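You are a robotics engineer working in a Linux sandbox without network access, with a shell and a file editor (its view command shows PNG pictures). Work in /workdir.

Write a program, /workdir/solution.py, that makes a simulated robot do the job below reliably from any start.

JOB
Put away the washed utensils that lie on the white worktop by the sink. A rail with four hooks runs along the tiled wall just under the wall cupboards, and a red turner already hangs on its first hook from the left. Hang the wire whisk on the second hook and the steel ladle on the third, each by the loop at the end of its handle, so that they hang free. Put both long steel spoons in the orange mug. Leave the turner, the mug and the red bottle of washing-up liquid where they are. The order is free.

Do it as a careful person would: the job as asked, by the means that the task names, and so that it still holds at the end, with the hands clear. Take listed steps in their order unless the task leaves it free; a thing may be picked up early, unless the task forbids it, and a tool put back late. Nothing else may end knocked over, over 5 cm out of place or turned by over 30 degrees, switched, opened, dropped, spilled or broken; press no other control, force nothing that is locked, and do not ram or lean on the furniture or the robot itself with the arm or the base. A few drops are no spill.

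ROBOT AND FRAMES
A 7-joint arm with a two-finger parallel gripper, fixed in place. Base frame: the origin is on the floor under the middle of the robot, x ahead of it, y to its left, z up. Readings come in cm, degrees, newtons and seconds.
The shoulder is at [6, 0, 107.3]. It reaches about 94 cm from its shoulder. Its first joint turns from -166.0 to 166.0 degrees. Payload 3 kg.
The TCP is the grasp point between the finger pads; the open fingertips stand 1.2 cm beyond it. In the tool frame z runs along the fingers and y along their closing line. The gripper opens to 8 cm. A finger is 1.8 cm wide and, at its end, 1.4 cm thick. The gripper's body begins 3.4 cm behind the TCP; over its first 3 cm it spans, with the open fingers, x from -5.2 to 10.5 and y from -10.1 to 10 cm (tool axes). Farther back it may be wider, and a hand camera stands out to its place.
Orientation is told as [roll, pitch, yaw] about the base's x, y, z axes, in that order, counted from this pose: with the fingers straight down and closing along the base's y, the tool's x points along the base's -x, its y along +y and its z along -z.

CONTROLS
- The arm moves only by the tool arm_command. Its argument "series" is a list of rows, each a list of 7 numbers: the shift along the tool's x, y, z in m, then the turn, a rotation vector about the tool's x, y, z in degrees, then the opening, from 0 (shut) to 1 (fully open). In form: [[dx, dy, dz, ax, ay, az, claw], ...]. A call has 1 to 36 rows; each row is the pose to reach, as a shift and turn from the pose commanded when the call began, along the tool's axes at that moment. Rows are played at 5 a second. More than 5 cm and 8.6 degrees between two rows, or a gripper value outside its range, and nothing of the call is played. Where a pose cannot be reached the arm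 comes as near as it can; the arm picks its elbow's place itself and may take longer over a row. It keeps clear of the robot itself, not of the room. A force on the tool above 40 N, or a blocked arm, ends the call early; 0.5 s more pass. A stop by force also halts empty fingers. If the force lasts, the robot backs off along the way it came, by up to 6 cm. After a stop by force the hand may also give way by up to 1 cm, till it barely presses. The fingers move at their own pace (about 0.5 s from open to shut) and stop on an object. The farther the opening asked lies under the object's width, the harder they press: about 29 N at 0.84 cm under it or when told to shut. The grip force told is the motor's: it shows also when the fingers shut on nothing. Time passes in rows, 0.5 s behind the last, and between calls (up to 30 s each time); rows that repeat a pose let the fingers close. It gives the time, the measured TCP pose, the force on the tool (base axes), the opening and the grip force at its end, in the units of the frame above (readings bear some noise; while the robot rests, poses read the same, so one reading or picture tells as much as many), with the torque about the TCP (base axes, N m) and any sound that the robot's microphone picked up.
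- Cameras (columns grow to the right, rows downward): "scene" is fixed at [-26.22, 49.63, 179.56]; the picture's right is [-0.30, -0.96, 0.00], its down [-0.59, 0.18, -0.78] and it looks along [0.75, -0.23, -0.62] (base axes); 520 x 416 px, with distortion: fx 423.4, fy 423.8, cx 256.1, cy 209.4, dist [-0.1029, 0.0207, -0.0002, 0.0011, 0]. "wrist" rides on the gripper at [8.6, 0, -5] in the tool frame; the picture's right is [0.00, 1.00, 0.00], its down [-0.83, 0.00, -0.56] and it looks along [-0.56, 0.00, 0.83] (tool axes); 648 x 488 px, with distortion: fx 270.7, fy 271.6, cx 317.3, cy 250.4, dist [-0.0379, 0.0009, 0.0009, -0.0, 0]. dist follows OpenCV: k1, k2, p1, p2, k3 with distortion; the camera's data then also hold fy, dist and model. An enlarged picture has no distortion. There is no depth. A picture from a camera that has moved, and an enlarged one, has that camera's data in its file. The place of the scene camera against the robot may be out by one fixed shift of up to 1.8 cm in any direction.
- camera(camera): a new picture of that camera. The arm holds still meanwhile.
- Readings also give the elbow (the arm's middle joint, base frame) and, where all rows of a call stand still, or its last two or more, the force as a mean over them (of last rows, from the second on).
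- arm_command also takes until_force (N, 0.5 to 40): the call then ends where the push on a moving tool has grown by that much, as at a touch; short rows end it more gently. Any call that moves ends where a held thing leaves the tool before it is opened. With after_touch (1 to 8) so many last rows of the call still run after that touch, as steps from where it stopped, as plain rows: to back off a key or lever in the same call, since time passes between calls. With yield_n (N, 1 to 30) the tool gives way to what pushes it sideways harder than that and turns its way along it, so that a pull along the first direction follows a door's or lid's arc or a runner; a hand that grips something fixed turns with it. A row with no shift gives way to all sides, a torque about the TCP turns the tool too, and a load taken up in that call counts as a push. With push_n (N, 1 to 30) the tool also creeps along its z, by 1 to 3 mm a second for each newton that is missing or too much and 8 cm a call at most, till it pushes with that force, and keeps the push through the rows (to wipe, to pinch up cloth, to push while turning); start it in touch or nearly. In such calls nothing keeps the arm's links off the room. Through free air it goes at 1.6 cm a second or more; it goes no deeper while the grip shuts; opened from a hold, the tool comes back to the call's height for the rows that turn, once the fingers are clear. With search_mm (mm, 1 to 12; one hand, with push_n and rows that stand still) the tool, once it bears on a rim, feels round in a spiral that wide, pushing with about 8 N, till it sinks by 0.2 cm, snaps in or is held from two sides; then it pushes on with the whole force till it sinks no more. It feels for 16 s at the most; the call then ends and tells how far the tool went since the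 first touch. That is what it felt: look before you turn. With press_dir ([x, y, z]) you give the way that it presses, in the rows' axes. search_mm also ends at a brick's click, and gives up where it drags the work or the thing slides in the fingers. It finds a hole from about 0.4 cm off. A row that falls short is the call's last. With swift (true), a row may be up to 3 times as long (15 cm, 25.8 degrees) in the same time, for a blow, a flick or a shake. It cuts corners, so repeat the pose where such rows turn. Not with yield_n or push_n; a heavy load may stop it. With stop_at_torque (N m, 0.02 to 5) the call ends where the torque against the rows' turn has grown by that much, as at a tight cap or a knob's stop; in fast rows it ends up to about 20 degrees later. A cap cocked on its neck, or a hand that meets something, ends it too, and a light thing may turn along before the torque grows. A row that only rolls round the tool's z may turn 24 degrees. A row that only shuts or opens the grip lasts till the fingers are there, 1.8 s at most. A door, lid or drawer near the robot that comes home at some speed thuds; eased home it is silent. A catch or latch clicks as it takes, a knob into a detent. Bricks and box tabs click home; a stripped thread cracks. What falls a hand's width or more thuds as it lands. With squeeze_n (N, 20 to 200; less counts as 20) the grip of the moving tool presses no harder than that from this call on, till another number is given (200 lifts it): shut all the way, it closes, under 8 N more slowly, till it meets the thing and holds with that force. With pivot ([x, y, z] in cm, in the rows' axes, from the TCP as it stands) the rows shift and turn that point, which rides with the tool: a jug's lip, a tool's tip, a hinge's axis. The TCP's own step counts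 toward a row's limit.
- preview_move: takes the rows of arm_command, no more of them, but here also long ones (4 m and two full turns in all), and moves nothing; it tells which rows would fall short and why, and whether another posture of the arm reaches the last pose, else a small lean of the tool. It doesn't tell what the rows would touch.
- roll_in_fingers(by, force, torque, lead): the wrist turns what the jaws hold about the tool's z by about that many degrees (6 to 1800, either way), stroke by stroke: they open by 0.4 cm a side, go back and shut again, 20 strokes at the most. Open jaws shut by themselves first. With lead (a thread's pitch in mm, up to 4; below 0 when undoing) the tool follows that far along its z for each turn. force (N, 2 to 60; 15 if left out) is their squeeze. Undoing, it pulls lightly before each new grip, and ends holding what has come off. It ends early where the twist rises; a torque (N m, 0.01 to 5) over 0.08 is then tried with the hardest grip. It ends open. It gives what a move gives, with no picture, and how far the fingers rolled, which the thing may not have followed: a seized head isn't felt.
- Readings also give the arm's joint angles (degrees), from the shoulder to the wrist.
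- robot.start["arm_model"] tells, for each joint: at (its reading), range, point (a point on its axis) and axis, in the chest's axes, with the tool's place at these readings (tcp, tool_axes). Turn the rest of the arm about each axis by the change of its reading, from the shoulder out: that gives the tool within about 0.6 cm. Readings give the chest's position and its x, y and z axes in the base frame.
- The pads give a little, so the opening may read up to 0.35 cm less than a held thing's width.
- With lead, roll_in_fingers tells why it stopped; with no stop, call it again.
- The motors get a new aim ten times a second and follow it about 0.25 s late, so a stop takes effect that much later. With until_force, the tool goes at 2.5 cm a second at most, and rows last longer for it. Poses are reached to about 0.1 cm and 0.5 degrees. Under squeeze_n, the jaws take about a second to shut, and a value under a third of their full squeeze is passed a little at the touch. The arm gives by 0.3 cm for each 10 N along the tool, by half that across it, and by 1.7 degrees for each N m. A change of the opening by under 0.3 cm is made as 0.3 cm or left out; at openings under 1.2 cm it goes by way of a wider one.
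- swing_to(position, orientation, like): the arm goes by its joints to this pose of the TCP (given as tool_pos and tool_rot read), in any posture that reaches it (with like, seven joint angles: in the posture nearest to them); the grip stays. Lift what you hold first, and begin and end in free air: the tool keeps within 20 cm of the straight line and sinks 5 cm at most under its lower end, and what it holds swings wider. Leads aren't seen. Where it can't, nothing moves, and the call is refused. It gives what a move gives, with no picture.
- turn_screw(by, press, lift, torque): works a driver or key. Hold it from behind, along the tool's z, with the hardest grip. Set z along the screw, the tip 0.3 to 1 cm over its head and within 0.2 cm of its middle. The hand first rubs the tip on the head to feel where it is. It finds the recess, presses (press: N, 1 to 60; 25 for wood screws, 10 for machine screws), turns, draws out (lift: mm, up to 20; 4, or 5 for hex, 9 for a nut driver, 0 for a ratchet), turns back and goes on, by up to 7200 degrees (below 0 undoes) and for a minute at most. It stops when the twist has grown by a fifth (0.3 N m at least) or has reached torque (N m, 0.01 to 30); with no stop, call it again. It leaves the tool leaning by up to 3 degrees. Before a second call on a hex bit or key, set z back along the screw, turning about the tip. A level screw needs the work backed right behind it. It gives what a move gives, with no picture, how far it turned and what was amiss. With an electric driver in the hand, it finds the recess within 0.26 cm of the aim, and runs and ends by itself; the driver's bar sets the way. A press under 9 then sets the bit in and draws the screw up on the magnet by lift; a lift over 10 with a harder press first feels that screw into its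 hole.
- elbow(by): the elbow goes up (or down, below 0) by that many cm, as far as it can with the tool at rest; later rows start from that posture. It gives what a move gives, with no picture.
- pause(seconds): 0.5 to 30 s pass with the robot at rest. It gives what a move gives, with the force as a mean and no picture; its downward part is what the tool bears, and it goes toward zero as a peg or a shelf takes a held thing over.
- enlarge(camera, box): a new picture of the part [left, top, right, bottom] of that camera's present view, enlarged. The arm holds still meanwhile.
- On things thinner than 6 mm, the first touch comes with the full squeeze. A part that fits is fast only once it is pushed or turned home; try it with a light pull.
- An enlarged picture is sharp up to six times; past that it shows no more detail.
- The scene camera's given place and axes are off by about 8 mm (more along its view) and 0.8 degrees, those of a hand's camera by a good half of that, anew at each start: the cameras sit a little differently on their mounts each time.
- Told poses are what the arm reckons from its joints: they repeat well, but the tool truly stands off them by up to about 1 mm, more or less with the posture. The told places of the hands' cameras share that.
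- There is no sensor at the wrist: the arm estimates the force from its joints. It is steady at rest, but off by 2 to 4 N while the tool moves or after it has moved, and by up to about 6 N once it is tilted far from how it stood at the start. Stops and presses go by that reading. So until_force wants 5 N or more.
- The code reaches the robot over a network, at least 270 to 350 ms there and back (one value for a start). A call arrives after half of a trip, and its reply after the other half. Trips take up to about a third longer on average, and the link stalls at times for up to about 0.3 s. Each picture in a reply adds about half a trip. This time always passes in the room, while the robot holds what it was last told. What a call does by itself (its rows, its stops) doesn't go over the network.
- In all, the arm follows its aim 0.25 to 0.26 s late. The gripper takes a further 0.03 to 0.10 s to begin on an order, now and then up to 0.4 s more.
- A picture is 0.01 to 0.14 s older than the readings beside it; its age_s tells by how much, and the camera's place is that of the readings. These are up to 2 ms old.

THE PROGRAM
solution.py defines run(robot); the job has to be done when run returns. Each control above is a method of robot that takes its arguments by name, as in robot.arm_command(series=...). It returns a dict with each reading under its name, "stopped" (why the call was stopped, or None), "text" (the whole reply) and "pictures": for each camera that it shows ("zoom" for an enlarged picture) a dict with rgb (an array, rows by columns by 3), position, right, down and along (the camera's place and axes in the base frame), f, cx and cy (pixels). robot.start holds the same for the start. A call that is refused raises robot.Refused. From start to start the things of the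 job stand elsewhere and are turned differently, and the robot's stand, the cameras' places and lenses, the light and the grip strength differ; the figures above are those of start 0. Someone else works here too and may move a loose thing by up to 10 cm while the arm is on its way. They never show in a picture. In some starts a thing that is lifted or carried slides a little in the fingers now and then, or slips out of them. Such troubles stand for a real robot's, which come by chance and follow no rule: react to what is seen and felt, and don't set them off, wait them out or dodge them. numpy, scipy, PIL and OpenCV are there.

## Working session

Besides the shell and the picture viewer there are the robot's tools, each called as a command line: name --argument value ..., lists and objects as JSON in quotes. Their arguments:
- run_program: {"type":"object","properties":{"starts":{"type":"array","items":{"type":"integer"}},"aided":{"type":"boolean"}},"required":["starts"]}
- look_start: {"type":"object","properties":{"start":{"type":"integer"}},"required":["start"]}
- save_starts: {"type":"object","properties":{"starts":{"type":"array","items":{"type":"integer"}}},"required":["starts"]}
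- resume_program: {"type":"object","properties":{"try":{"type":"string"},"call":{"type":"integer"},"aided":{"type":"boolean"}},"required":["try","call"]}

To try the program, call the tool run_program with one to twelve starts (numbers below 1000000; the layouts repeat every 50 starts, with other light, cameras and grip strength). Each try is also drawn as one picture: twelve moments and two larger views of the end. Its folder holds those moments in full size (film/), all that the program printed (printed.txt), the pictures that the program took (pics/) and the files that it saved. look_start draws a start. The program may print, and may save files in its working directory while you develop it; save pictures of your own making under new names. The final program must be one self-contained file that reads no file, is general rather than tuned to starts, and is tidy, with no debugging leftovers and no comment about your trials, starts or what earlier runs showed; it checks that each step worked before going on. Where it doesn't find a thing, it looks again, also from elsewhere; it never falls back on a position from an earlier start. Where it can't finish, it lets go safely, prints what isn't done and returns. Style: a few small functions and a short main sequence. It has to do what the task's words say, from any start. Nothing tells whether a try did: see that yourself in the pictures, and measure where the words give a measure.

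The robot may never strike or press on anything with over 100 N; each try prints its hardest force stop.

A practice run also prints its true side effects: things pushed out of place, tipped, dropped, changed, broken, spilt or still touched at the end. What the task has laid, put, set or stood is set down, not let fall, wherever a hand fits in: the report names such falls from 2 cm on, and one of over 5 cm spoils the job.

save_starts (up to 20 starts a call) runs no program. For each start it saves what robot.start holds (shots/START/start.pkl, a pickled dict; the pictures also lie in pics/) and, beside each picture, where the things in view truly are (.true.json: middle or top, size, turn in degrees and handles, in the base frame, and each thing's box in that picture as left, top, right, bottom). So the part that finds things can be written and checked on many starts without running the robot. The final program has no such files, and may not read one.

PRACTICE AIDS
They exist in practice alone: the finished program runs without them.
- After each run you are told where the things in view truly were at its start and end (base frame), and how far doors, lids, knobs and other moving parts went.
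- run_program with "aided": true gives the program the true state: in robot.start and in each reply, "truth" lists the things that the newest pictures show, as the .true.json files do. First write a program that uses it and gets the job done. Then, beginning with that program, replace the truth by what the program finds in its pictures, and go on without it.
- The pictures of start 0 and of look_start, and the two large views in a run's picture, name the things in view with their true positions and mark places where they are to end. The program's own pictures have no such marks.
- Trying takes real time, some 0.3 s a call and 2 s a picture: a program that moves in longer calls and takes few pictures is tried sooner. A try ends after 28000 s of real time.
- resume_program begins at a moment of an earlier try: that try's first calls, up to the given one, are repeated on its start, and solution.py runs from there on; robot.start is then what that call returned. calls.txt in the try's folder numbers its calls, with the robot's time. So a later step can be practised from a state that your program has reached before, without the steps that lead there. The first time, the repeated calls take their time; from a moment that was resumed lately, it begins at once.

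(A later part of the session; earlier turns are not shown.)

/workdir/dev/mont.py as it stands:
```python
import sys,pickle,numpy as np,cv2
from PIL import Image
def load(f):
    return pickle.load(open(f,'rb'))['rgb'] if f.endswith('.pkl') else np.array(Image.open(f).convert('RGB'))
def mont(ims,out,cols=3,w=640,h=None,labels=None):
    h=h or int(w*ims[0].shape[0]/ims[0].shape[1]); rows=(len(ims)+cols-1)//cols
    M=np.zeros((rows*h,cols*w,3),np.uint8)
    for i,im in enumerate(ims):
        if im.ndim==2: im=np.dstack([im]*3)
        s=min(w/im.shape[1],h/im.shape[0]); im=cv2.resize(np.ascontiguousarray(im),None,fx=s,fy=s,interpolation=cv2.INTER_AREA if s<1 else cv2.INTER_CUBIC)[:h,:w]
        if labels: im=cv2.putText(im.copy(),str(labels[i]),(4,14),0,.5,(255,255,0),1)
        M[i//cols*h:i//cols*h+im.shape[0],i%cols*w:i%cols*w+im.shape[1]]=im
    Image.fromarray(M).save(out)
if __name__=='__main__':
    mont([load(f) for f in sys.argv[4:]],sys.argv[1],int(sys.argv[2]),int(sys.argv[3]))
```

```bash
cd /workdir && cat src/h_pick.py src/i_hang.py
```

```text
# ---------------------------------------------------------------- picking up and laying down

FINGERTIPS = np.array(list(itertools.product((-0.9, 0.9), (-1, 1), [1.2])))


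def grip(along, slant, roll=0.0, height=0.0, swivel=0.0):
    """The tool's pose on a handle, so far from its end, with the camera on the end's side."""
    return pose((-along, 0, height)) @ turn(Z, swivel) @ turn(X, 180 + roll) @ turn(Y, slant)


def grips(kind, place):
    """Ways to take a thing that lies in this pose, with their costs.  The ladle must be held where it balances."""
    roll = roll_of(place)
    if kind is WHISK:
        return [(abs(along - 9) + abs(lean - roll - 5) / 5 - slant / 10, grip(along, slant, lean - roll))
                for along in (8, 9) for slant in (18, 26) for lean in range(-15, 16, 6)]
    if kind is LADLE:
        return [(cost + abs(swivel) / 5, grip(along, slant, np.clip(roll, -12, 12) - roll, 0.87, swivel))
                for cost, (along, slant) in enumerate(((18, -3), (17, 0), (18, -9))) for swivel in (-8, 0, 8)]
    return [(abs(along - 5) / 3 + abs(swivel) / 10 - slant / 10, grip(along, slant - 1.2, 0, 0, swivel))
            for along in (2, 3, 4, 5, 6) for slant in (-3, -9) for swivel in (-15, 0, 15)]


def roll_of(place):
    """By how much a thing is rolled about its handle, from -90 to 90."""
    return np.degrees(np.arctan(place[2, 1] / place[2, 2]))


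def on_top(tool, kind):
    """The pose, raised till the fingertips just clear the worktop; for a flat spoon they press on it lightly."""
    lowest = carry(tool, FINGERTIPS * (1, kind.opening / 2 + 1.3, 1))[:, 2].min()
    return pose(max(0, WORKTOP + (-0.13 if kind is SPOON else 0.08) - lowest) * Z) @ tool


def overlooking(tool, place):
    """A pose above a grip from which the camera sees the handle up to its end."""
    return back(tool, 12) @ pose(max(0, between(tool, place)[0, 3] - 6) * X)


def plan_grip(arm, name, place):
    """The handiest grip on a thing, as a pose on the thing, and the posture from which to come down to it."""
    kind = KINDS[name]
    costs, tools = zip(*[(cost, on_top(place @ hold, kind)) for cost, hold in grips(kind, place)])
    with arm.allowing(name):
        order = arm.ranked(tools, costs, kind.opening)
        ways = [[overlooking(tools[k], place), back(tools[k], 4), tools[k], pose(13 * Z) @ tools[k]] for k in order]
        number, joints = arm.plan(ways, kind.opening)
    return between(place, tools[order[number]]), joints


def can_grip(arm, name, place):
    with contextlib.suppress(Failed):
        return bool(plan_grip(arm, name, place))


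def align_end(view, kind, place, guess):
    """The pose, slid along the handle to where its end shows, or to where that was guessed if it is out of view."""
    along, slides = unit(place[:3, 0] * (1, 1, 0)), np.linspace(-4, 4, 321)
    poses = np.array([pose(along * (slide + along @ (guess - place)[:3, 3])) @ place for slide in slides])
    end = kind.outline[kind.outline[:, 0] == kind.outline[:, 0].max()]
    return poses[np.argmax(match([view], end, poses, 1.1) - 0.1 * np.abs(slides))]


def look_closely(arm, name, place, spread=1.0):
    """Where a thing lies now, as seen from here, after a guess."""
    kind = KINDS[name]
    view = arm.look(carry(place, kind.outline[:, :3]), 2 * spread)
    if arm.holding:
        view.hide(carry_balls(arm.tool @ arm.held, KINDS[arm.holding].balls))
    view = view.in_colour() if kind is MUG else view
    found, _ = settle([view], kind, place, spread)
    score = match([view], kind.outline, found[None], 1.1, slack=2)[0] / max(view.shows(carry(found, kind.outline[:, :3])), 0.25)
    note("close", name, score, as_six(between(place, found)), view.index)
    if score < 0.45:
        raise Failed(f"the {name} is no longer where it was seen")
    if kind in (LADLE, SPOON):
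        found = align_end(view, kind, found, place)
        note("end", between(place, found)[0, 3], view.shows(carry(found, [1.5 * X])))
    arm.clutter[name] = carry_balls(found, kind.balls)
    return found


def find_loop(arm, place):
    """The whisk's pose with its loop in the x-z plane, from a look at the loop from each side."""
    views = []
    for side in (-1, 1):
        look_down(arm, place[:3, 3], 20, carry(place, (-3, side * 11, 0)) * (1, 1, 0) - place[:3, 3] * (1, 1, 0))
        place = look_closely(arm, "whisk", place)
        views.append(arm.look(carry(place, [(0.5, 0, 0), (-3, 0, 0)]), 1.5))
    place = fit(views, WHISK_LOOP, place, (0.2, 0.15, 0.15, 20, 0.5, 1), 2, tries=2)[0]
    place, score = max((fit(views, WHISK_LOOP, place @ turn(X, roll), (0.1, 0.05, 0.05, 10, 0.3, 0.5), 1.5, tries=1) for roll in range(0, 180, 36)),
                       key=lambda found: found[1])
    note("loop", score, place[:3, 3], roll_of(place), view_ids(views))
    if score < 0.3:
        raise Failed("the whisk's loop can't be made out")
    return place @ turn(X, 180 * (place[2, 2] < 0))


def check_grip(arm, name):
    if abs(arm.width - KINDS[name].width) > 0.4:
        raise Failed(f"the {name} is not between the fingers")


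def loop_shift(view, held):
    """How far along the handle the held whisk's loop has slid, and how clearly it shows, edge on, as a short bar."""
    grid = flat_grid(((-3, -0.26), (3, 0.27)), 0.17, 0.02)
    edges = np.minimum(np.abs(view.sample(view.slopes(1.2)[..., 0], carry(held, grid))).max(1), 1) - 0.5
    edges *= view.sample(view.mask, carry(held, grid)).min(1)
    scores = np.correlate(edges, np.repeat([-1, 1, -1], (22, 53, 22)), "same") / 48
    best = np.argmax(scores - 0.05 * np.abs(grid[:, 0, 0]))
    return grid[best, 0, 0] + 0.02, scores[best]


def see_held(arm):
    """Bring the held thing's pose up to date."""
    name, held, kind = arm.holding, arm.held, KINDS[arm.holding]
    check_grip(arm, name)
    view = arm.look(carry(arm.tool @ held, [*kind.shown[:, :3], *[X] * (kind is WHISK)]), 1).in_hand()
    facing = held @ turn(X, np.degrees(np.arctan(held[1, 2] / held[1, 1])))
    pinch = facing @ pose(np.linalg.inv(facing)[:3, 3])
    found, score = fit([view], moved(between(pinch, facing), kind.shown), pinch, kind.play, 1.2, flipped=1, toll=0.01)
    held = found @ between(pinch, held)
    note("held", name, score, as_six(between(pinch, found)), arm.width, view.index)
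    if kind is WHISK:
        shift, score = loop_shift(view, found @ between(pinch, facing))
        held = held @ pose(shift * X)
        note("bar", shift, score)
    if score < 0.3:
        raise Failed(f"the {name} has shifted in the fingers")
    take_hold(arm, name, held)


def take_hold(arm, name, held):
    balls = KINDS[name].balls
    arm.holding, arm.held, arm.load = name, held, carry_balls(held, balls[balls[:, 0] < -5])


def close_on(arm, name, place):
    """Shut the fingers on a thing that lies on the worktop; gives its pose in the tool's frame."""
    kind, roll = KINDS[name], turn(X, roll_of(place))
    hold, joints = plan_grip(arm, name, place)
    arm.travel(joints)
    arm.opening = kind.opening
    for spread in (1, 0.4):
        place = look_closely(arm, name, place, spread) @ roll
        tool = on_top(place @ hold, kind)
        arm.move(back(tool, 4))
    arm.move(*[back(tool, distance) for distance in (0.6, 0.4, 0.3, 0.2, 0.1, 0)], step=0.7, until_force=10)
    note("down", as_six(between(tool, arm.tool)), arm.reading["ft_force"], arm.reading["stopped"])
    if np.linalg.norm(between(tool, arm.tool)[:3, 3]) > 0.5:
        raise Failed(f"the fingers met something on their way to the {name}")
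    arm.move(openings=(0, 0, 0))
    note("grip", arm.width, arm.reading["grip_force"])
    check_grip(arm, name)
    held = between(arm.tool, place)
    held = turn(Z, -heading(held[:3, 0])) @ held
    held[1, 3] = 0
    return held


def pick(arm, name, place):
    """Lift a thing off the worktop."""
    if name == "whisk":
        place = find_loop(arm, place)
    take_hold(arm, name, close_on(arm, name, place))
    del arm.clutter[name]
    arm.move(pose(2 * Z) @ arm.aim, step=0.7)
    arm.move(pose(11 * Z) @ arm.aim, step=2)
    see_held(arm)


def lay_down(arm):
    """Lay the held thing on a free part of the worktop; the whisk with its loop as upright as the hand can turn it."""
    name, kind = arm.holding, KINDS[arm.holding]
    options = [(np.hypot(x + 35, y + 26) / 10 + abs(yaw) / 90 + abs(roll) / 6,
                pose((x, y, kind.height)) @ turn(Z, yaw) @ pose(13 * X) @ kind.lying @ turn(X, roll))
               for x in range(-45, -24, 5) for y in range(-56, -13, 6) for yaw in (0, 90, -90, 180)
               for roll in (range(-90, 90, 6) if kind is WHISK else [0])]
    costs, places = zip(*[(cost, place) for cost, place in options if on_worktop(carry(place, kind.balls[:, :3]), 4)])
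    tools = [on_top(arm.tool_for(place), kind) for place in places]
    order = [k for k in arm.ranked(tools, np.array(costs), kind.opening) if tools[k][2, 2] < -0.5]
    number, joints = arm.plan([[pose(13 * Z) @ tools[k], tools[k]] for k in order], kind.opening, 11)
    note("lay down", name, as_six(places[order[number]]))
    arm.travel(joints)
    arm.move(pose(5 * Z) @ tools[order[number]])
    arm.move(tools[order[number]], step=0.4, until_force=12)
    arm.clutter[name] = carry_balls(places[order[number]], kind.balls)
    arm.release([kind.opening] * 3, 11)


def free_hand(arm):
    """Lay down what the hand may hold, and open it clear of things."""
    arm.move(openings=[arm.opening] * 2)
    if arm.holding and arm.width > 0.12:
        lay_down(arm)
    elif arm.opening < 8:
        arm.holding, arm.load = None, NO_BALLS
        rooms = arm.hand_room(np.array([back(arm.aim, distance) for distance in range(9)]), 8)
        arm.release([min(8, arm.width + 1.2)] * 2, np.minimum(rooms, 3).argmax() if arm.aim[2, 3] > OVER_THINGS else 9)


# ---------------------------------------------------------------- hanging

SEAT = 142.3                                           # the height of a hook's wire at its lowest
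HOOKS = {"whisk": 0, "ladle": -10, "nothing": -20}
HOOK_WIRE = np.array([(-1.4, 0, 1.9), (-1.4, 0, 0.6), (-1.2, 0, 0.2), (-0.75, 0, 0), (0.75, 0, 0), (1.2, 0, 0.2), (1.4, 0, 0.6), (1.4, 0, 4)])
HOOK_OUTLINE = rod(*np.c_[HOOK_WIRE, np.full(8, 0.19)], spacing=0.1)
HOOK_BALLS = {f"hook for {name}": np.c_[HOOK_WIRE + (0, y, SEAT), np.full(8, 0.3)] for name, y in HOOKS.items()}


def attitude(twist, rise, roll, swing=0):
    """A thing turned from lying with its end towards the wall.  At a roll of 90 the hand is on its right."""
    return turn(Z, twist) @ turn(Y, -rise) @ turn(X, roll) @ turn(Y, -swing)


def hanging(name, side):
    """The pose in which a thing hangs on its hook, with its upper side to the right (1) or to the left (-1)."""
    return attitude(0, 90, side * 90, 10) @ pose(-0.55 * X) if name == "ladle" else pose(-0.2 * Z) @ attitude(0, 90, side * 90)


def find_hook(arm, name):
    """The pose of a thing's hook, from a look at it from each side."""
    hook, views = pose((0, HOOKS[name], SEAT)), []
    for side in (1, -1):
        arm.face(hook[:3, 3] + Z, [carry(hook, (-ahead, side * 13, -3)) for ahead in (14, 17, 21, 26)])
        views.append(arm.look(carry(hook, HOOK_WIRE), 2))
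    found, score = fit(views, HOOK_OUTLINE, hook, (0.5, 0.5, 0.2, 0, 0, 0), 1.5, flipped=1)
    note("hook", name, score, found[:3, 3], view_ids(views))
    if score < 0.35:
        raise Failed(f"the hook for the {name} can't be made out")
    return found


def plan_hanging(arm, hook, way_in, entries, exits):
    """The best attitudes in which to bring a thing to its hook and to let go of it, and the posture to begin in.

    way_in gives the thing's poses for an entry attitude; entries and exits are lists of costs and attitudes."""
    tool = lambda T: arm.tool_for(hook @ T)
    with arm.allowing(f"hook for {arm.holding}"):
        ins = arm.ranked([tool(way_in(turned)[-3]) for _, turned in entries], np.array([cost for cost, _ in entries]))
        outs = arm.ranked([tool(pose(-0.4 * X) @ turned) for _, turned in exits], np.array([cost for cost, _ in exits]))
        pairs = [(entries[ins[i]][1], exits[outs[j]][1]) for i, j in sorted(np.ndindex(min(len(ins), 30), min(len(outs), 30)), key=sum)]
        pairs = [(entry, leaving) for entry, leaving in pairs if entry[:3, 2] @ leaving[:3, 2] > 0]
        number, joints = arm.plan(([*map(tool, way_in(entry)), tool(pose(-0.4 * X) @ leaving)] for entry, leaving in pairs), 8, 6)
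    note("plan", number, [np.round(as_six(T)[3:]) for T in pairs[number]], joints)
    return (*pairs[number], joints)


def whisk_way(entry):
    """The loop's way: to under the hook's tip, round it in front, over it and down."""
    outwards = -unit(entry[:3, 0] * (1, 1, 0))
    return [pose(HOOK_WIRE[0] + out * outwards + up * Z) @ entry
            for out, up in ((4, -4), (0, -4), (2, -3.5), (2, 0.7), (0, 0.7), (0, 0.4), (0, -0.9))]


def thread_whisk(arm, hook):
    """Bring the whisk's loop over the hook's tip and try it with a tug; gives the tool's way to swing it down."""
    entries = [((rise / 15) ** 2 + (roll / 15) ** 2 + abs(twist - 30) / 60, attitude(twist, rise, -90 - roll))
               for twist in (15, 30, 45, 60) for rise in (5, 10, 15, 20, 24) for roll in range(-10, 31, 5)]
    exits = [((90 - rise) / 6 + (twist / 30) ** 2 + (swing / 15) ** 2, attitude(twist, rise, -90, swing))
             for twist in (20, 30, 40) for rise in range(35, 76, 5) for swing in (-10, 0, 10, 20)]
    entry, leaving, joints = plan_hanging(arm, hook, whisk_way, entries, exits)
    arm.travel(joints)
    tool = lambda T: arm.tool_for(hook @ T)
    near, under, *around, over, _, threaded = whisk_way(entry)
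    see_held(arm)
    views = []
    for way in ([under], around, [over]):
        arm.move(*map(tool, way), step=1.5)
        views.append(arm.look(carry(hook, HOOK_WIRE[:5]), 0.8))
        views[-1].hide(carry_balls(arm.tool @ arm.held, ball_row((-1.3, 0, 0, 0.6), (-8, 0, 0, 0.6), 12)))
    seen, score = fit(views, HOOK_OUTLINE[HOOK_OUTLINE[:, 0] < 0.5], hook, (0.2, 0.2, 0.1, 0, 0, 0), 1.5, flipped=1)
    note("hook again", score, seen[:3, 3] - hook[:3, 3], view_ids(views))
    hook = seen if score > 0.35 else hook
    sight = unit(((hook @ over) - tool(over) @ arm.lens)[:3, 3] * (1, 1, 0))      # along it the loop's place is least sure
    for aside in (0, 0.3, -0.3, 0.6, -0.6, 0.9, -0.9, 1.2, -1.2):
        see_held(arm)
        shift = pose(aside * sight)
        arm.move(tool(shift @ over))
        arm.move(tool(shift @ threaded), step=0.15, until_force=10)
        note("lowered", aside, (arm.tool @ arm.held)[:3, 3] - hook[:3, 3], arm.reading["ft_force"], arm.reading["stopped"])
        if not arm.reading["stopped"]:
            arm.move(tool(shift @ threaded @ pose(-1.3 * X)), step=0.1, until_force=10)
            note("tug", (arm.tool @ arm.held)[:3, 3] - hook[:3, 3], arm.reading["ft_force"], arm.reading["stopped"])
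            if arm.reading["stopped"]:
                break
        arm.move(pose(1.8 * Z) @ arm.aim, step=0.5)
    else:
        arm.move(*map(tool, (over, *around[::-1], near)), step=1.5)
        raise Failed("the whisk's loop would not go over its hook")
    hook = pose(0.8 * aside * sight) @ hook
    swing = [entry @ nudge(as_six(between(entry, leaving)) * share) for share in np.linspace(0, 1, 9)]
    bend = [(-1.4, 0, 1)] + [(-0.75 - 0.65 * np.cos(angle), 0, 0.65 - 0.65 * np.sin(angle)) for angle in np.radians(np.linspace(10, 75, 8))]
    return [tool(pose(point) @ turned) for point, turned in zip(bend, swing)]


def ladle_way(entry, aside=0.0, lean=0.5):
    """From the front to above the hook, sideways till the handle leans on the wire, and down along it."""
    def leaning(x, z, press):
        place = pose((x + aside, 0, z)) @ entry @ pose(-0.75 * X)
        return pose((carry(np.linalg.inv(place), (-1, 0, 0.7))[2] - 0.56 - press) / entry[1, 2] * Y) @ place
    high = 2.7 + 2 * entry[2, 0]
    return [leaning(*step) for step in ((-5, high, -1.8), (-0.4, high, -1.8), (-0.4, high, lean), (0.2, 2.2, lean), (0, -2.2, lean))]


def thread_ladle(arm, hook):
    """Lower the ladle's bent end over the hook till the hook bears it; gives the tool's way to swing it down."""
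    entries = [((90 - rise) / 10 + (twist / 10) ** 2 + ((swing - 10) / 20) ** 2, attitude(side * twist, rise, side * 90, swing))
               for side in (1, -1) for twist in (0, -6, -12) for rise in range(45, 81, 5) for swing in (0, 10, 20, 30)]
    exits = [((90 - rise) / 10 + (twist / 20) ** 2 + ((swing - 10) / 10) ** 2, attitude(side * twist, rise, side * 90, swing))
             for side in (1, -1) for twist in (0, -10, -20, -30) for rise in range(40, 81, 5) for swing in (5, 10, 15, 20)]
    entry, leaving, joints = plan_hanging(arm, hook, ladle_way, entries, exits)
    arm.travel(joints)
    tool = lambda T: arm.tool_for(hook @ T)
    for aside, lean in ((0, 0.5), (-0.3, 1.2), (0.3, 1.2)):
        see_held(arm)
        front, *over, low = ladle_way(entry, aside, lean)
        arm.move(*map(tool, (front, *over)), step=0.7)
        arm.move(tool(low), step=0.15, until_force=10)
        arch = carry(np.linalg.inv(hook) @ arm.tool @ arm.held, 0.75 * X)
        note("lowered", aside, arch, arm.reading["ft_force"], arm.reading["stopped"], "expected", 0.19 + 1.02 * entry[0, 0])
        if arm.reading["stopped"] and arch[2] < 1.3 + entry[0, 0]:
            break
        arm.move(*map(tool, (*over[::-1], front)), step=0.7)
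    else:
        raise Failed("the ladle would not catch on its hook")
    with contextlib.suppress(Failed):
        see_held(arm)
    arch = carry(np.linalg.inv(hook) @ arm.tool @ arm.held, 0.75 * X) + 0.2 * Z
    return [tool(pose(arch) @ T @ pose(-0.75 * X)) for T in [entry, *glide(entry, leaving, 1, 3)]]


def hang(arm, hook):
    """Hang the held thing on its hook and take the hand away."""
    name = arm.holding
    way = (thread_whisk if name == "whisk" else thread_ladle)(arm, hook)
    with contextlib.suppress(Failed):                  # on the hook as it is, it may as well swing down by itself
        arm.move(*way, step=0.5, swivel=4)
    note("swung", arm.reading["ft_force"], arm.reading["stopped"])
    arm.clutter[name] = carry_balls(hook @ hanging(name, -np.sign((arm.tool @ arm.held)[1, 2])), KINDS[name].balls)
    arm.release([*np.arange(arm.width + 0.3, 8, 0.35), 8], 6)


def see_hanging(arm, name):
    """Whether a thing hangs on its hook, by a look from the left or else from the right."""
    kind, hook = KINDS[name], pose((0, HOOKS[name], SEAT))
    places = np.array([hook @ hanging(name, side) for side in (1, -1)])
    for aside in (10, -10):
        arm.face(carry(hook, -12 * Z), [carry(hook, (-ahead, aside, -12)) for ahead in (30, 35, 40)])
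        view = arm.look(placed(places, kind.balls)[..., :3].reshape(-1, 3), 5)
        score = max(fit([view], kind.outline, place, (0.3, 0.5, 0.5, 0, 2, 2), flipped=1)[1] for place in places)
        note("hangs", name, score, view.index)
        if score > 0.45:
            return True
    return False
```

```bash
cd /workdir && cat src/j_mug.py src/k_job.py; cat dev/dbg.py; cat build.sh; ls runs | tail -30
```

```text
# ---------------------------------------------------------------- sliding a spoon clear and standing it in the mug

BOWL = 18.35                                           # from the end of a spoon's handle to the middle of its bowl
MUG_DEPTH = 8.7
SPOON_HANDLE = SPOON.outline[SPOON.outline[:, 0] > -14]


def free_slides(arm, name, place):
    """The three best shifts that take a spoon past nothing to where it can be gripped."""
    shifts = np.array([length * turn(Z, direction)[:3, 0] for length in (3, 6, 9, 12, 16) for direction in range(0, 360, 20)])
    with arm.allowing(name):
        order = arm.ranked([pose(shift) @ place @ grip(5, 0) for shift in shifts], np.linalg.norm(shifts, axis=1) / 15, SPOON.opening)
        gaps = [arm.gap(placed(np.array([pose(share * shift) @ place for share in np.linspace(0, 1, 12)]), SPOON.balls), FURNITURE[2:]) for shift in shifts]
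    good = (shifts[k] for k in order if gaps[k].min() > min(gaps[k][0] - 0.1, 1)
            and on_worktop(carry(place, [-2 * X, -BOWL * X]) + shifts[k], 1.5) and can_grip(arm, name, pose(shifts[k]) @ place))
    return list(itertools.islice(good, 3))


def slide_clear(arm, name, place):
    """Press the shut fingertips on a spoon that can't be gripped where it lies, and slide it to where it can."""
    costs, presses = zip(*[(abs(along - 12) / 12 + abs(slant) / 40 + abs(np.sin(np.radians(2 * yaw))) / 3,
                            pose((-along, 0, -0.22)) @ turn(Z, yaw) @ turn(X, 180) @ turn(Y, slant) @ pose((0.9 * np.sign(slant), 0, -1.2)))
                           for along in (3, 6, 9, 12, 14, BOWL) for yaw in range(0, 360, 15) for slant in (-20, 0, 20)])
    shifts = free_slides(arm, name, place)
    with arm.allowing(name):
        options = [(shift, presses[k]) for shift in shifts for k in arm.ranked(place @ presses, np.array(costs), 0)[:60]]
        number, joints = arm.plan([[back(place @ press, 12), place @ press, pose(shift) @ place @ press] for shift, press in options], 0, 12)
    shift, press = options[number]
    note("slide", name, shift, as_six(press), number)
    arm.travel(joints)
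    tool = look_closely(arm, name, place) @ press
    arm.move(openings=(0, 0))
    arm.move(back(tool, 1.5))
    arm.move(tool, step=0.3, until_force=16)
    if not arm.reading["stopped"]:
        arm.move(pose(shift) @ tool, step=0.25, until_force=14)
    note("slid", arm.reading["ft_force"], arm.reading["stopped"])
    place = pose((arm.tool - tool)[:3, 3] * (1, 1, 0)) @ tool @ np.linalg.inv(press)
    arm.clutter[name] = carry_balls(place, SPOON.balls)
    arm.move(back(arm.aim, 12), openings=[8])
    return place


def mug_way(mug, held, direction, lean, roll):
    """The tool's way with a spoon: where the camera sees the mug, over its rim, inside it and at its floor."""
    above, inside, bottom = [pose(mug[:3, 3]) @ turn(Z, direction) @ pose((-aside * lean / 24, 0, height)) @ attitude(0, 90 - lean, roll)
                             @ pose(BOWL * X) @ np.linalg.inv(held) for aside, height in ((0.5, 4.5), (0.8, -2), (1.1, 2.4 - MUG_DEPTH))]
    looking = pose(mug[:3, 3]) @ turn(Z, heading(above[:3, 2])) @ pose((-13, 0, 16)) @ attitude(0, 35, 180)
    return [looking, above, inside, bottom]


def plan_standing(arm, mug, towards):
    """The best attitude in which to put a spoon into the mug, to lean about the way wished, and the posture to begin in."""
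    options = list(itertools.product(range(0, 360, 15), (6, 15, 24, 30), (0, -30, 30, -60, 60, -90, 90, -135, 135, 180)))
    ways = [mug_way(mug, arm.held, *option) for option in options]
    outwards = unit(mug[:3, 3] - carry(arm.base, SHOULDER))
    costs = np.array([abs(lean - 24) / 10 + abs(roll) / 60 - way[1][:3, 2] @ outwards for (_, lean, roll), way in zip(options, ways)])
    costs += [(((direction - heading(towards) + 180) % 360 - 180) / 50) ** 2 for direction, _, _ in options]
    costs += gap_to_boxes(placed(np.array([leaning_in(mug, option[0], 36) for option in options]), SPOON.balls), FURNITURE[2:]) < 0.5
    order = arm.emptied().ranked([way[3] for way in ways], costs, 3)
    order = [k for k in order if arm.gap(placed(np.array([ways[k][0], *glide(*ways[k][:2], 4, 15)]), arm.load)).min() > 0.5]
    number, joints = arm.emptied().plan([ways[k] for k in order], 3, 6)
    note("mug plan", options[order[number]], number, joints)
    return options[order[number]], joints


def leaning_in(mug, direction, lean):
    """The pose of a spoon that stands in the mug and leans on its rim."""
    return pose(mug[:3, 3]) @ turn(Z, direction) @ pose(3.4 * X) @ attitude(0, 90 - lean, 0) @ pose((20.9 - MUG_DEPTH / np.cos(np.radians(lean))) * X)


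def stand_in_mug(arm, mug, towards):
    """Lower the held spoon into the mug and take the hand away; gives the poses of the mug and the spoon."""
    name = arm.holding
    option, joints = plan_standing(arm, mug, towards)
    arm.travel(joints)
    see_held(arm)
    mug = look_closely(arm, "mug", mug)
    looking, above, inside, bottom = mug_way(mug, arm.held, *option)
    arm.move(above)
    for aside in (0, 0.8, -0.8):
        shift = pose(aside * turn(Z, option[0])[:3, 1])
        arm.move(shift @ inside, shift @ bottom, step=0.4, until_force=10)
        note("lowered", aside, (arm.tool - bottom)[2, 3], arm.reading["ft_force"], arm.reading["stopped"], arm.width)
        if (arm.tool - bottom)[2, 3] < 2.5:
            break
        arm.move(pose(2 * Z) @ arm.aim, step=0.7)
    else:
        arm.move(above, looking, step=1.5)
        raise Failed(f"the {name} would not go into the mug")
    check_grip(arm, name)
    place = leaning_in(mug, option[0], 36)
    arm.clutter[name] = carry_balls(place, SPOON.balls)
    arm.release((1.4, 2, 3, 3, 3), 6)
    return mug, place


def see_standing(arm, mug):
    """The pose of a spoon that stands in the mug, if one is seen there from above or else from a side."""
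    poses = np.array([leaning_in(mug, direction, lean) for direction in range(0, 360, 2) for lean in (28, 32, 36, 40)])
    for aside in (0, 10):
        look_down(arm, mug[:3, 3], 38, aside * Y)
        view = arm.look(mug[:3, 3] + 4 * Z, 10)
        guess = poses[match([view], SPOON_HANDLE, poses, 1.5, 1, 6).argmax()]
        place, score = fit([view], SPOON_HANDLE, guess, (0.3, 0.4, 0.3, 0, 2, 2), flipped=1, toll=0.01)
        note("stands", score, heading(place[:3, 0]), as_six(between(guess, place)), view.index)
        if score > 0.5:
            return place
    return None


# ---------------------------------------------------------------- the job

JOB = ["whisk", "ladle", "first spoon", "second spoon"]
ROUNDS = 12


def put_on_hook(arm, name, places, stowed):
    plan_grip(arm, name, places[name])
    hook = find_hook(arm, name)
    pick(arm, name, places.pop(name))
    stowed[name] = hook
    hang(arm, hook)
    if not see_hanging(arm, name):
        raise Failed(f"the {name} is not on its hook")


def put_in_mug(arm, name, places, stowed):
    """The spoon is to lean beside the other if that stands in the mug already, and else out of the way to it."""
    if "mug" not in places:
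        raise Failed("the mug was not seen")
    if not can_grip(arm, name, places[name]):
        places[name] = slide_clear(arm, name, places[name])
    pick(arm, name, places.pop(name))
    other = JOB[2] if name == JOB[3] else JOB[3]
    towards = stowed[other][:3, 0] if other in stowed else (places["mug"] - places.get(other, arm.base))[:3, 3]
    places["mug"], stowed[name] = stand_in_mug(arm, places["mug"], towards)
    place = see_standing(arm, places["mug"])
    if place is None:
        raise Failed(f"the {name} is not in the mug")
    stowed[name], arm.clutter[name] = place, carry_balls(place, SPOON.balls)


def take_stock(arm, stowed, stations):
    """Gives the poses of what lies on the worktop.  What lies there, or is not seen in its place, is no longer stowed."""
    for name in [name for name in stowed if name in HOOKS and not see_hanging(arm, name)]:
        del stowed[name]
    places = survey(arm, stowed, stations)
    spoons = [name for name in stowed if name not in HOOKS]
    standing = any(name not in places for name in spoons) and "mug" in places and see_standing(arm, places["mug"]) is not None
    for name in spoons:
        if name in places or not standing:
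            del stowed[name]
    return places


def work_through(arm, places, stowed, tries):
    """Put away what lies about.  What has failed often comes last, and what is hemmed in comes after what is not."""
    while names := [name for name in JOB if name in places]:
        name = min(names, key=lambda name: (tries[name] // 3, not can_grip(arm, name, places[name])))
        tries[name] += 1
        (put_on_hook if name in HOOKS else put_in_mug)(arm, name, places, stowed)


def run(robot):
    arm, stowed, tries = Arm(robot), {}, collections.Counter()
    for rounds_left in reversed(range(ROUNDS)):
        try:
            if not arm.clutter:
                get_bearings(arm)
                arm.clutter.update(HOOK_BALLS)
            free_hand(arm)
            places = take_stock(arm, stowed, SURVEYS[(ROUNDS - 1 - rounds_left) % 2])
            if len(stowed) == len(JOB) or not rounds_left:
                break
            work_through(arm, places, stowed, tries)
        except (Failed, robot.Refused) as trouble:
            note("FAILED", trouble)
            print("Trouble:", trouble)
    left = [name for name in JOB if name not in stowed]
    print("Not put away: " + ", ".join(left) if left else "All is put away.")

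import pickle, time
np.set_printoptions(precision=2,suppress=True,linewidth=200)
_N=[0]; TAG=['']
_vinit=View.__init__
def _view_init(self,arm,picture):
    _vinit(self,arm,picture)
    p=dict(picture); p['rgb']=cv2.imencode('.png',np.ascontiguousarray(picture['rgb']))[1]
    r={k:v for k,v in arm.reading.items() if k not in('pictures',)}
    if _N[0]==0:
        s=dict(arm.robot.start); s['pictures']={'wrist':dict(s['pictures']['wrist'])}; pickle.dump(s,open('start.pkl','wb'))
    import sys
    f=sys._getframe(1); names=[]
    while f is not None and len(names)<3:
        if f.f_code.co_name not in('look','<listcomp>','<genexpr>','_w'): names.append(f.f_code.co_name)
        f=f.f_back
    self.index=_N[0]
    pickle.dump(dict(pic=p,reading=r,base=arm.base,mount=arm.mount,tag=TAG[0] or names[0]),open('view%03d.pkl'%_N[0],'wb')); _N[0]+=1
View.__init__=_view_init
_T0=time.time(); _ARM=[None]
_ainit=Arm.__init__
def _arm_init(self,robot): _ainit(self,robot); _ARM[0]=self
Arm.__init__=_arm_init
def note(*a):
    import sys
    f=lambda x: '%.2f'%x if isinstance(x,(float,np.floating)) else str(x)
    with open('log.txt','a') as o: o.write('[%.0f/%.0f] '%(_ARM[0].reading['time_s'],time.time()-_T0)+' '.join(map(f,a))+'\n')
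def view_ids(views): return [v.index for v in views]
_FITS=[]; _fit=fit
def fit(views,outline,start,*a,**k):
    T,sc=_fit(views,outline,start,*a,**k)
    import sys
    pickle.dump(dict(ids=view_ids(views),riding=views[0].riding,outline=outline,start=start,T=T,score=sc,base=_ARM[0].base,mount=_ARM[0].mount,by=sys._getframe(1).f_code.co_name,a=a,k=k),open('fits.pkl','ab'))
    return T,sc
def truth_of(name):
    for t in _ARM[0].reading.get('truth',[]):
        if name.split()[-1] in t['name']: note('   truth',t['name'],carry(_ARM[0].base,t.get('centre',t.get('top'))),t['yaw'],t.get('tilt'))
_arr=Arm.arrived; _LAST={}
def _arrived(self,told,may_stop=False):
    import sys
    r=self.reading; f=sys._getframe(1)
    while f.f_code.co_name in('move','swing','travel','<genexpr>','release','face','look_down','_arrived'): f=f.f_back
    who=f.f_code.co_name
    pickle.dump(dict(who=who,base=self.base,told=told,holding=self.holding,held=self.held,**{k:v for k,v in r.items() if k not in('pictures','text')}),open('calls.pkl','ab'))
    if r['stopped'] and (not may_stop or 'as much as was asked' not in r['stopped']): note('STOP',who,r['stopped'][:90],r['ft_force'],self.joints)
    ts=[t for t in r.get('truth',[]) if 'centre' in t]
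    if self.holding:
        Ti=np.linalg.inv(self.measured()); c=[np.r_[carry(Ti,t['centre']),carry(Ti,t['handles'][0]) if t.get('handles') else []] for t in ts if self.holding.split()[-1] in t['name']]
        if c:
            c=min(c,key=lambda p:np.linalg.norm(p[:3])); l=_LAST.get('held')
            if l is None or len(l)!=len(c) or np.abs(c-l).max()>.28: note('   TRUE in hand',who,c,'' if l is None or len(l)!=len(c) else c-l); _LAST['held']=c
    else: _LAST.pop('held',None)
    for t in ts:
        if any(w in t['name'] for w in('spoon','whisk','ladle')): continue
        l=_LAST.setdefault(t['name'],(np.array(t['centre']),t.get('yaw',0)))
        if .35<np.abs(t['centre']-l[0]).max()<15 and sum(u['name']==t['name'] for u in ts)==1: note('   TRUE moved',who,t['name'],t['centre']-l[0]); _LAST[t['name']]=(np.array(t['centre']),t.get('yaw',0))
    return _arr(self,told,may_stop)
Arm.arrived=_arrived
#!/bin/sh
cd /workdir; cat src/[a-y]_*.py dev/dbg.py dev/$1.py > solution.py; python -c "import ast;ast.parse(open('/workdir/solution.py').read())"; python -m pyflakes solution.py 2>/dev/null | head
022_start24
023_start19
024_start19
025_start13
025_start4
025_start9
026_start50
026_start52
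026_start55
026_start61
026_start62
026_start64
027_start64
028_start50
029_start50
030_start50
031_start55
031_start64
031_start68
031_start72
031_start73
031_start76
032_start51
032_start53
032_start54
032_start56
032_start57
032_start58
032_start59
032_start60
```

```bash
cd /workdir && cp -r src /tmp/src_bak5 && cat runs/032_start51/log.txt | cut -c1-170; cat dev/env.py dev/t_calls.py dev/t_v.py dev/ed.py; nproc
```

```text
[0/4] kitchen 0.61 [39.46 82.16  0.    0.    0.   44.93]
[22/52] spot mug 0.83 [-45.77 -63.58] 174.60
[22/59] spot ladle 0.63 [-22.67 -24.27] 0.17
[22/65] spot first spoon 0.84 [-34.84 -29.84] 82.74
[22/72] spot second spoon 0.79 [-49.68 -32.81] 82.55
[22/80] spot whisk 0.62 [-22.28 -13.07] 0.15
[98/194] hook whisk 0.66 [  0.06  -0.14 142.45] [5, 6]
[110/212] close whisk 0.91 [-0.43  0.29 -0.03 -0.02  0.    0.3 ] 7
[120/230] close whisk 0.65 [ 0.07  0.15  0.01  0.    0.   -0.06] 9
[120/233] loop 0.59 [-22.6  -12.79  92.04] 17.49 [8, 10]
[139/260] close whisk 0.87 [  0.    -0.32   0.04 -17.41  -0.36  -1.03] 11
[141/266] close whisk 0.84 [  0.09   0.07  -0.01 -17.52   0.07   0.48] 12
[147/273] down [ 0.01 -0.04 -0.06  0.01 -0.16  0.09] [1.1, -1.1, 0.6] None
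[148/276] grip 1.93 42.40
[150/280]    TRUE in hand pick [-4.63 -0.08 -1.48  2.84  0.05  1.58] 
[152/287] held whisk 1.34 [-0.   -0.07 -0.    0.    0.   -0.59] 1.93 13
[152/287] bar -0.02 0.77
[152/288] plan 1 [array([-93., -50.,  18.]), array([-65., -73.,  -2.])] [  73.05   19.83    3.47   83.14 -119.03   70.27 -147.96]
[164/316] held whisk 0.98 [-0.   -0.08 -0.   -0.    0.    0.05] 1.93 14
[164/316] bar -0.08 0.61
[171/335] hook again 0.38 [ 0.03 -0.02  0.01] [15, 16, 17]
[171/338] held whisk 0.80 [ 0.    0.02  0.    0.   -0.   -0.33] 1.93 18
[171/338] bar -0.02 0.60
[177/347] lowered 0 [-1.45  0.05  1.01] [3.0, 3.0, -0.8] None
[179/352] tug [-1.57 -0.    0.94] [-0.6, 3.2, -0.4] stopped in row 7: the force on the tool changed by as much as was asked; the commanded pose now lies on the row's line
[184/363]    TRUE in hand hang [-4.85 -0.02 -1.16  2.73  0.16  1.71] [-0.22  0.06  0.32 -0.11  0.1   0.13]
[184/363] swung [0.4, -1.1, -0.4] None
[188/372]    TRUE in hand hang [-2.75 -4.86 -3.68  3.47 -1.91  0.5 ] [ 2.1  -4.84 -2.52  0.74 -2.07 -1.21]
[194/384] hangs whisk 0.73 19
[226/437] hook ladle 0.66 [  0.11 -10.16 142.44] [20, 21]
[244/465] close ladle 0.75 [-0.2  -0.63  0.02 -0.12  0.   -1.34] 22
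[244/465] end -0.19 1.00
[247/470] close ladle 0.78 [ 0.2   0.35 -0.02  0.08 -0.    0.87] 23
[247/470] end -0.01 0.00
[252/477] down [-0.05  0.02  0.06  0.1   0.1  -0.01] [1.2, 1.3, -1.6] None
[254/481] grip 1.09 41.90
[255/484]    TRUE in hand pick [ 4.71 -0.08 -2.91 10.17  0.11 -0.07] 
[257/492] held ladle 1.21 [ 0.   -0.22 -0.12  0.    0.65  0.04] 1.09 24
[257/493] plan 5 [array([ 79., -66.,  44.]), array([ 77., -68.,  41.])] [47.24 24.58  4.95 81.92 99.64 76.9  91.42]
[284/555] held ladle 0.72 [-0.    0.33 -0.26 -0.   -1.02 -0.62] 1.09 25
[289/566]    TRUE in hand thread_ladle [ 4.62 -0.17 -3.17 10.21 -0.06 -0.44] [-0.09 -0.09 -0.26  0.04 -0.17 -0.38]
[294/576] lowered 0 [ 0.02  1.09 -0.16] [0.3, -1.8, 0.9] stopped in row 20: the force on the tool changed by as much as was asked; the commanded pose now lies on the row'
[294/578] held ladle 0.78 [-0.   -0.03  0.01  0.   -3.25  0.49] 1.10 26
[297/583] swung [-0.5, -1.4, -3.1] None
[302/594]    TRUE in hand hang [ 4.59  3.39 -3.36 10.04  1.77 -0.88] [-0.03  3.55 -0.19 -0.17  1.84 -0.43]
[325/630] hangs ladle 0.63 27
[334/647] close first spoon 0.94 [-0.21 -0.12 -0.    0.01 -0.   -0.51] 28
[334/647] end -0.10 1.00
[336/651] close first spoon 0.90 [-0.    0.01 -0.   -0.   -0.    0.06] 29
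[336/651] end -0.00 0.00
[341/657] down [ 0.01 -0.   -0.11  0.11  0.    0.08] [-0.4, -0.7, 2.6] None
[343/660] grip 0.75 42.10
[344/663]    TRUE in hand pick [-5.33  0.05  1.53] 
[347/669] held first spoon 0.70 [-0.13  0.02 -0.25 -0.   -1.53  0.22] 0.75 30
[347/670] mug plan (285, 24, 0) 0 [  34.45  -46.54   -3.05  152.84  -37.94   61.29 -102.9 ]
[371/724] held first spoon 0.84 [ 0.36 -0.14  0.01  0.    1.82  0.  ] 0.75 31
[371/729] close mug 0.87 [ 0.1   0.09  0.    0.   -0.    0.74] 32
[382/746] lowered 0 0.04 [2.3, 1.6, 0.1] None 0.75
[384/749]    TRUE in hand stand_in_mug [-6.02  0.21  3.17] [-0.68  0.16  1.64]
[393/766] stands 1.09 -76.44 [ 0.03 -0.09  0.11  0.    2.93 -0.3 ] 33
[421/812] close second spoon 0.87 [-0.43  0.07 -0.01  0.   -0.   -0.02] 34
[421/812] end -0.22 1.00
[423/817] close second spoon 1.17 [ 0.04 -0.04  0.   -0.   -0.    0.09] 35
[423/817] end 0.05 0.00
[428/823] down [ 0.    0.01 -0.12  0.23 -0.14  0.05] [1.2, -1.9, 3.7] None
[430/826] grip 0.82 42.20
[432/829]    TRUE in hand pick [-8.18 -0.08  2.88] 
[434/836] held second spoon 0.79 [-0.28 -0.03 -0.05 -0.    0.09 -0.14] 0.82 36
[434/836] mug plan (285, 24, 0) 0 [  32.04  -49.24   -2.63  154.98  -36.56   58.79 -108.17]
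[457/887] held second spoon 1.07 [ 0.28 -0.14 -0.1  -0.    0.04  0.11] 0.82 37
[457/890] close mug 0.83 [-0.    0.07  0.    0.   -0.    0.04] 38
[467/908]    TRUE in hand stand_in_mug [-8.12  0.12  2.16] [ 0.06  0.2  -0.72]
[467/908] lowered 0 0.01 [2.0, 1.6, 0.8] None 0.82
[478/928] stands 0.60 -75.65 [-0.36 -0.36  0.34  0.    0.28 -1.07] 39
[492/950] hangs whisk 0.72 40
[495/955] hangs ladle 0.63 41
[528/1015] spot mug 0.51 [-45.53 -63.89] 174.06
[528/1021] spot mug 0.53 [-45.89 -63.49] 171.92
[528/1028] spot first spoon 0.27 [  5.7  -39.35] -88.63
[528/1033] spot second spoon 0.27 [  5.67 -40.28] -88.84
[555/1069] stands 0.71 -75.79 [ 0.06 -0.21 -0.07 -0.    2.64 -1.12] 47
import sys,glob,pickle,json,time,types
sys.path.insert(0,'/workdir/dev')
from mont import mont
for _f in sorted(glob.glob('/workdir/src/[a-y]_*.py')): exec(compile(open(_f).read(),_f,'exec'))
np.set_printoptions(precision=2,suppress=True,linewidth=200)
def L(f): return pickle.load(open(f,'rb'))
def things0(s):
    T={}
    for c in ('scene','wrist'):
        for t in json.load(open(f'/workdir/shots/{s}/pics/000_{c}.true.json'))['things']:
            T[(t['name'],tuple(t.get('centre',[0])))]=t
    return list(T.values())
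def true_kitchen(ts):
    for t in ts:
        if 'hook' in t['name'] and 'top' in t:
            K=pose((*t['top'][:2],0))@turn(Z,t['yaw']+90)
            return K@pose(10*Y) if 'third' in t['name'] else K
def fake_arm(start): return Arm(types.SimpleNamespace(start=start))
def draw(view,outline,T,im=None,col=(0,255,0),rad=1):
    im=view.rgb.copy() if im is None else im
    P=carry(T,outline[:,:3]); t=outline[:,3:6]@T[:3,:3].T
    P=P+unit(np.cross(t,P-view.pose[:3,3]))*outline[:,6:]
    for p in view.project(P)[0]:
        if np.abs(p).max()<3000: cv2.circle(im,(int(p[0]*16),int(p[1]*16)),int(rad*16),col,-1,cv2.LINE_AA,4)
    return im
def load_run(d):
    arm=fake_arm(L(d+'/start.pkl')); vs=[]
    for f in sorted(glob.glob(d+'/view*.pkl')):
        r=L(f); p=r['pic']; p['rgb']=cv2.imdecode(p['rgb'],1); arm.reading=r['reading']; arm.base=r['base']; arm.mount=r['mount']
        v=View(arm,p); v.tag=r['tag']; v.reading=r['reading']; v.base0=r['base']; v.mount0=r['mount']; vs.append(v)
    return arm,vs
def rectv(view,T,xr,yr,ppc=60,gain=1,grid=1):
    xs=np.arange(xr[0],xr[1],1/ppc); ys=np.arange(yr[1],yr[0],-1/ppc)
    P=carry(T,np.stack([*np.meshgrid(xs,ys),np.zeros((len(ys),len(xs)))],-1))
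    im=np.clip(view.sample(view.rgb,P)*float(gain),0,255).astype(np.uint8); ov=im.copy()
    if grid:
      for x in np.arange(np.ceil(xr[0]/grid)*grid,xr[1],grid):
        A=int(round((x-xr[0])*ppc)); cv2.line(ov,(A,0),(A,im.shape[0]),(0,255,255),1)
        for o in (im,ov): cv2.putText(o,'%g'%x,(A+2,12),0,.4,(255,0,0),1)
      for y in np.arange(np.ceil(yr[0]/grid)*grid,yr[1],grid):
        B=int(round((yr[1]-y)*ppc)); cv2.line(ov,(0,B),(im.shape[1],B),(0,255,255),1)
        for o in (im,ov): cv2.putText(o,'%g'%y,(2,B-2),0,.4,(255,0,0),1)
    return cv2.addWeighted(im,.7,ov,.3,0)
def note(*a): print(*a)
def view_ids(v): return ''
from env import *
def calls(d):
    C=[]
    with open(glob.glob('../runs/'+d.replace('_','_start'))[0]+'/calls.pkl','rb') as f:
        while True:
            try: C.append(pickle.load(f))
            except EOFError: return C
def toolof(c): return pose(c['tool_pos'],Rotation.from_euler('xyz',c['tool_rot'],degrees=True).as_matrix()@FINGERS_DOWN)
if __name__=='__main__':
  d,t0,t1,nm=sys.argv[1],float(sys.argv[2]),float(sys.argv[3]),sys.argv[4]
  np.set_printoptions(precision=1)
  for c in calls(d):
    if t0<=c['time_s']<=t1:
        T=toolof(c); K=c['base']@T; Ti=np.linalg.inv(T)
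        ts=[np.r_[carry(Ti,t['centre']),carry(Ti,t['handles'][0]) if t.get('handles') else []] for t in c.get('truth',[]) if nm in t['name'] and 'centre' in t]
        print(c['time_s'],c['who'],'at',K[:3,3],'up',K[2,:3],'w %.2f'%c['gripper_width'],c['grip_force'],c['ft_force'],np.array2string(min(ts,key=lambda p:np.linalg.norm(p[:3])),precision=2) if ts else '',(c['stopped'] or '')[:50])
from fits import *
# usage: cols width run:spec ...   spec = vN (view) or N (fit on view N, last one)
ims=[];lab=[];cache={}
for a in sys.argv[3:]:
    r,specs=a.split(':'); d=glob.glob('../runs/'+r.replace('_','_start'))[0]
    if d not in cache: cache[d]=(*load_run(d),load_fits(d))
    arm,vs,F=cache[d]
    for sp in specs.split(','):
        if sp[0]=='v': ims.append(vs[int(sp[1:])].rgb); lab.append(r+' '+sp); continue
        i=int(sp.rstrip('c')); f=[f for f in F if i in f['ids']][-1]
        ims.append(overlay(arm,vs,f,i,30*(sp[-1]=='c'))); lab.append('%s %s v%d %.2f'%(r,f['by'],i,f['score']))
mont(ims,'/workdir/v/a.png',int(sys.argv[1]),int(sys.argv[2]),int(int(sys.argv[2])*.753),labels=lab)
def sub(f,a,b):
    f='/workdir/src/'+f; s=open(f).read(); assert s.count(a)==1,(f,a,s.count(a)); open(f,'w').write(s.replace(a,b))
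def cut(f,a,b,new):
    f='/workdir/src/'+f; s=open(f).read(); i=s.index(a); j=s.index(b,i) if b else len(s); open(f,'w').write(s[:i]+new+s[j:])
2
```

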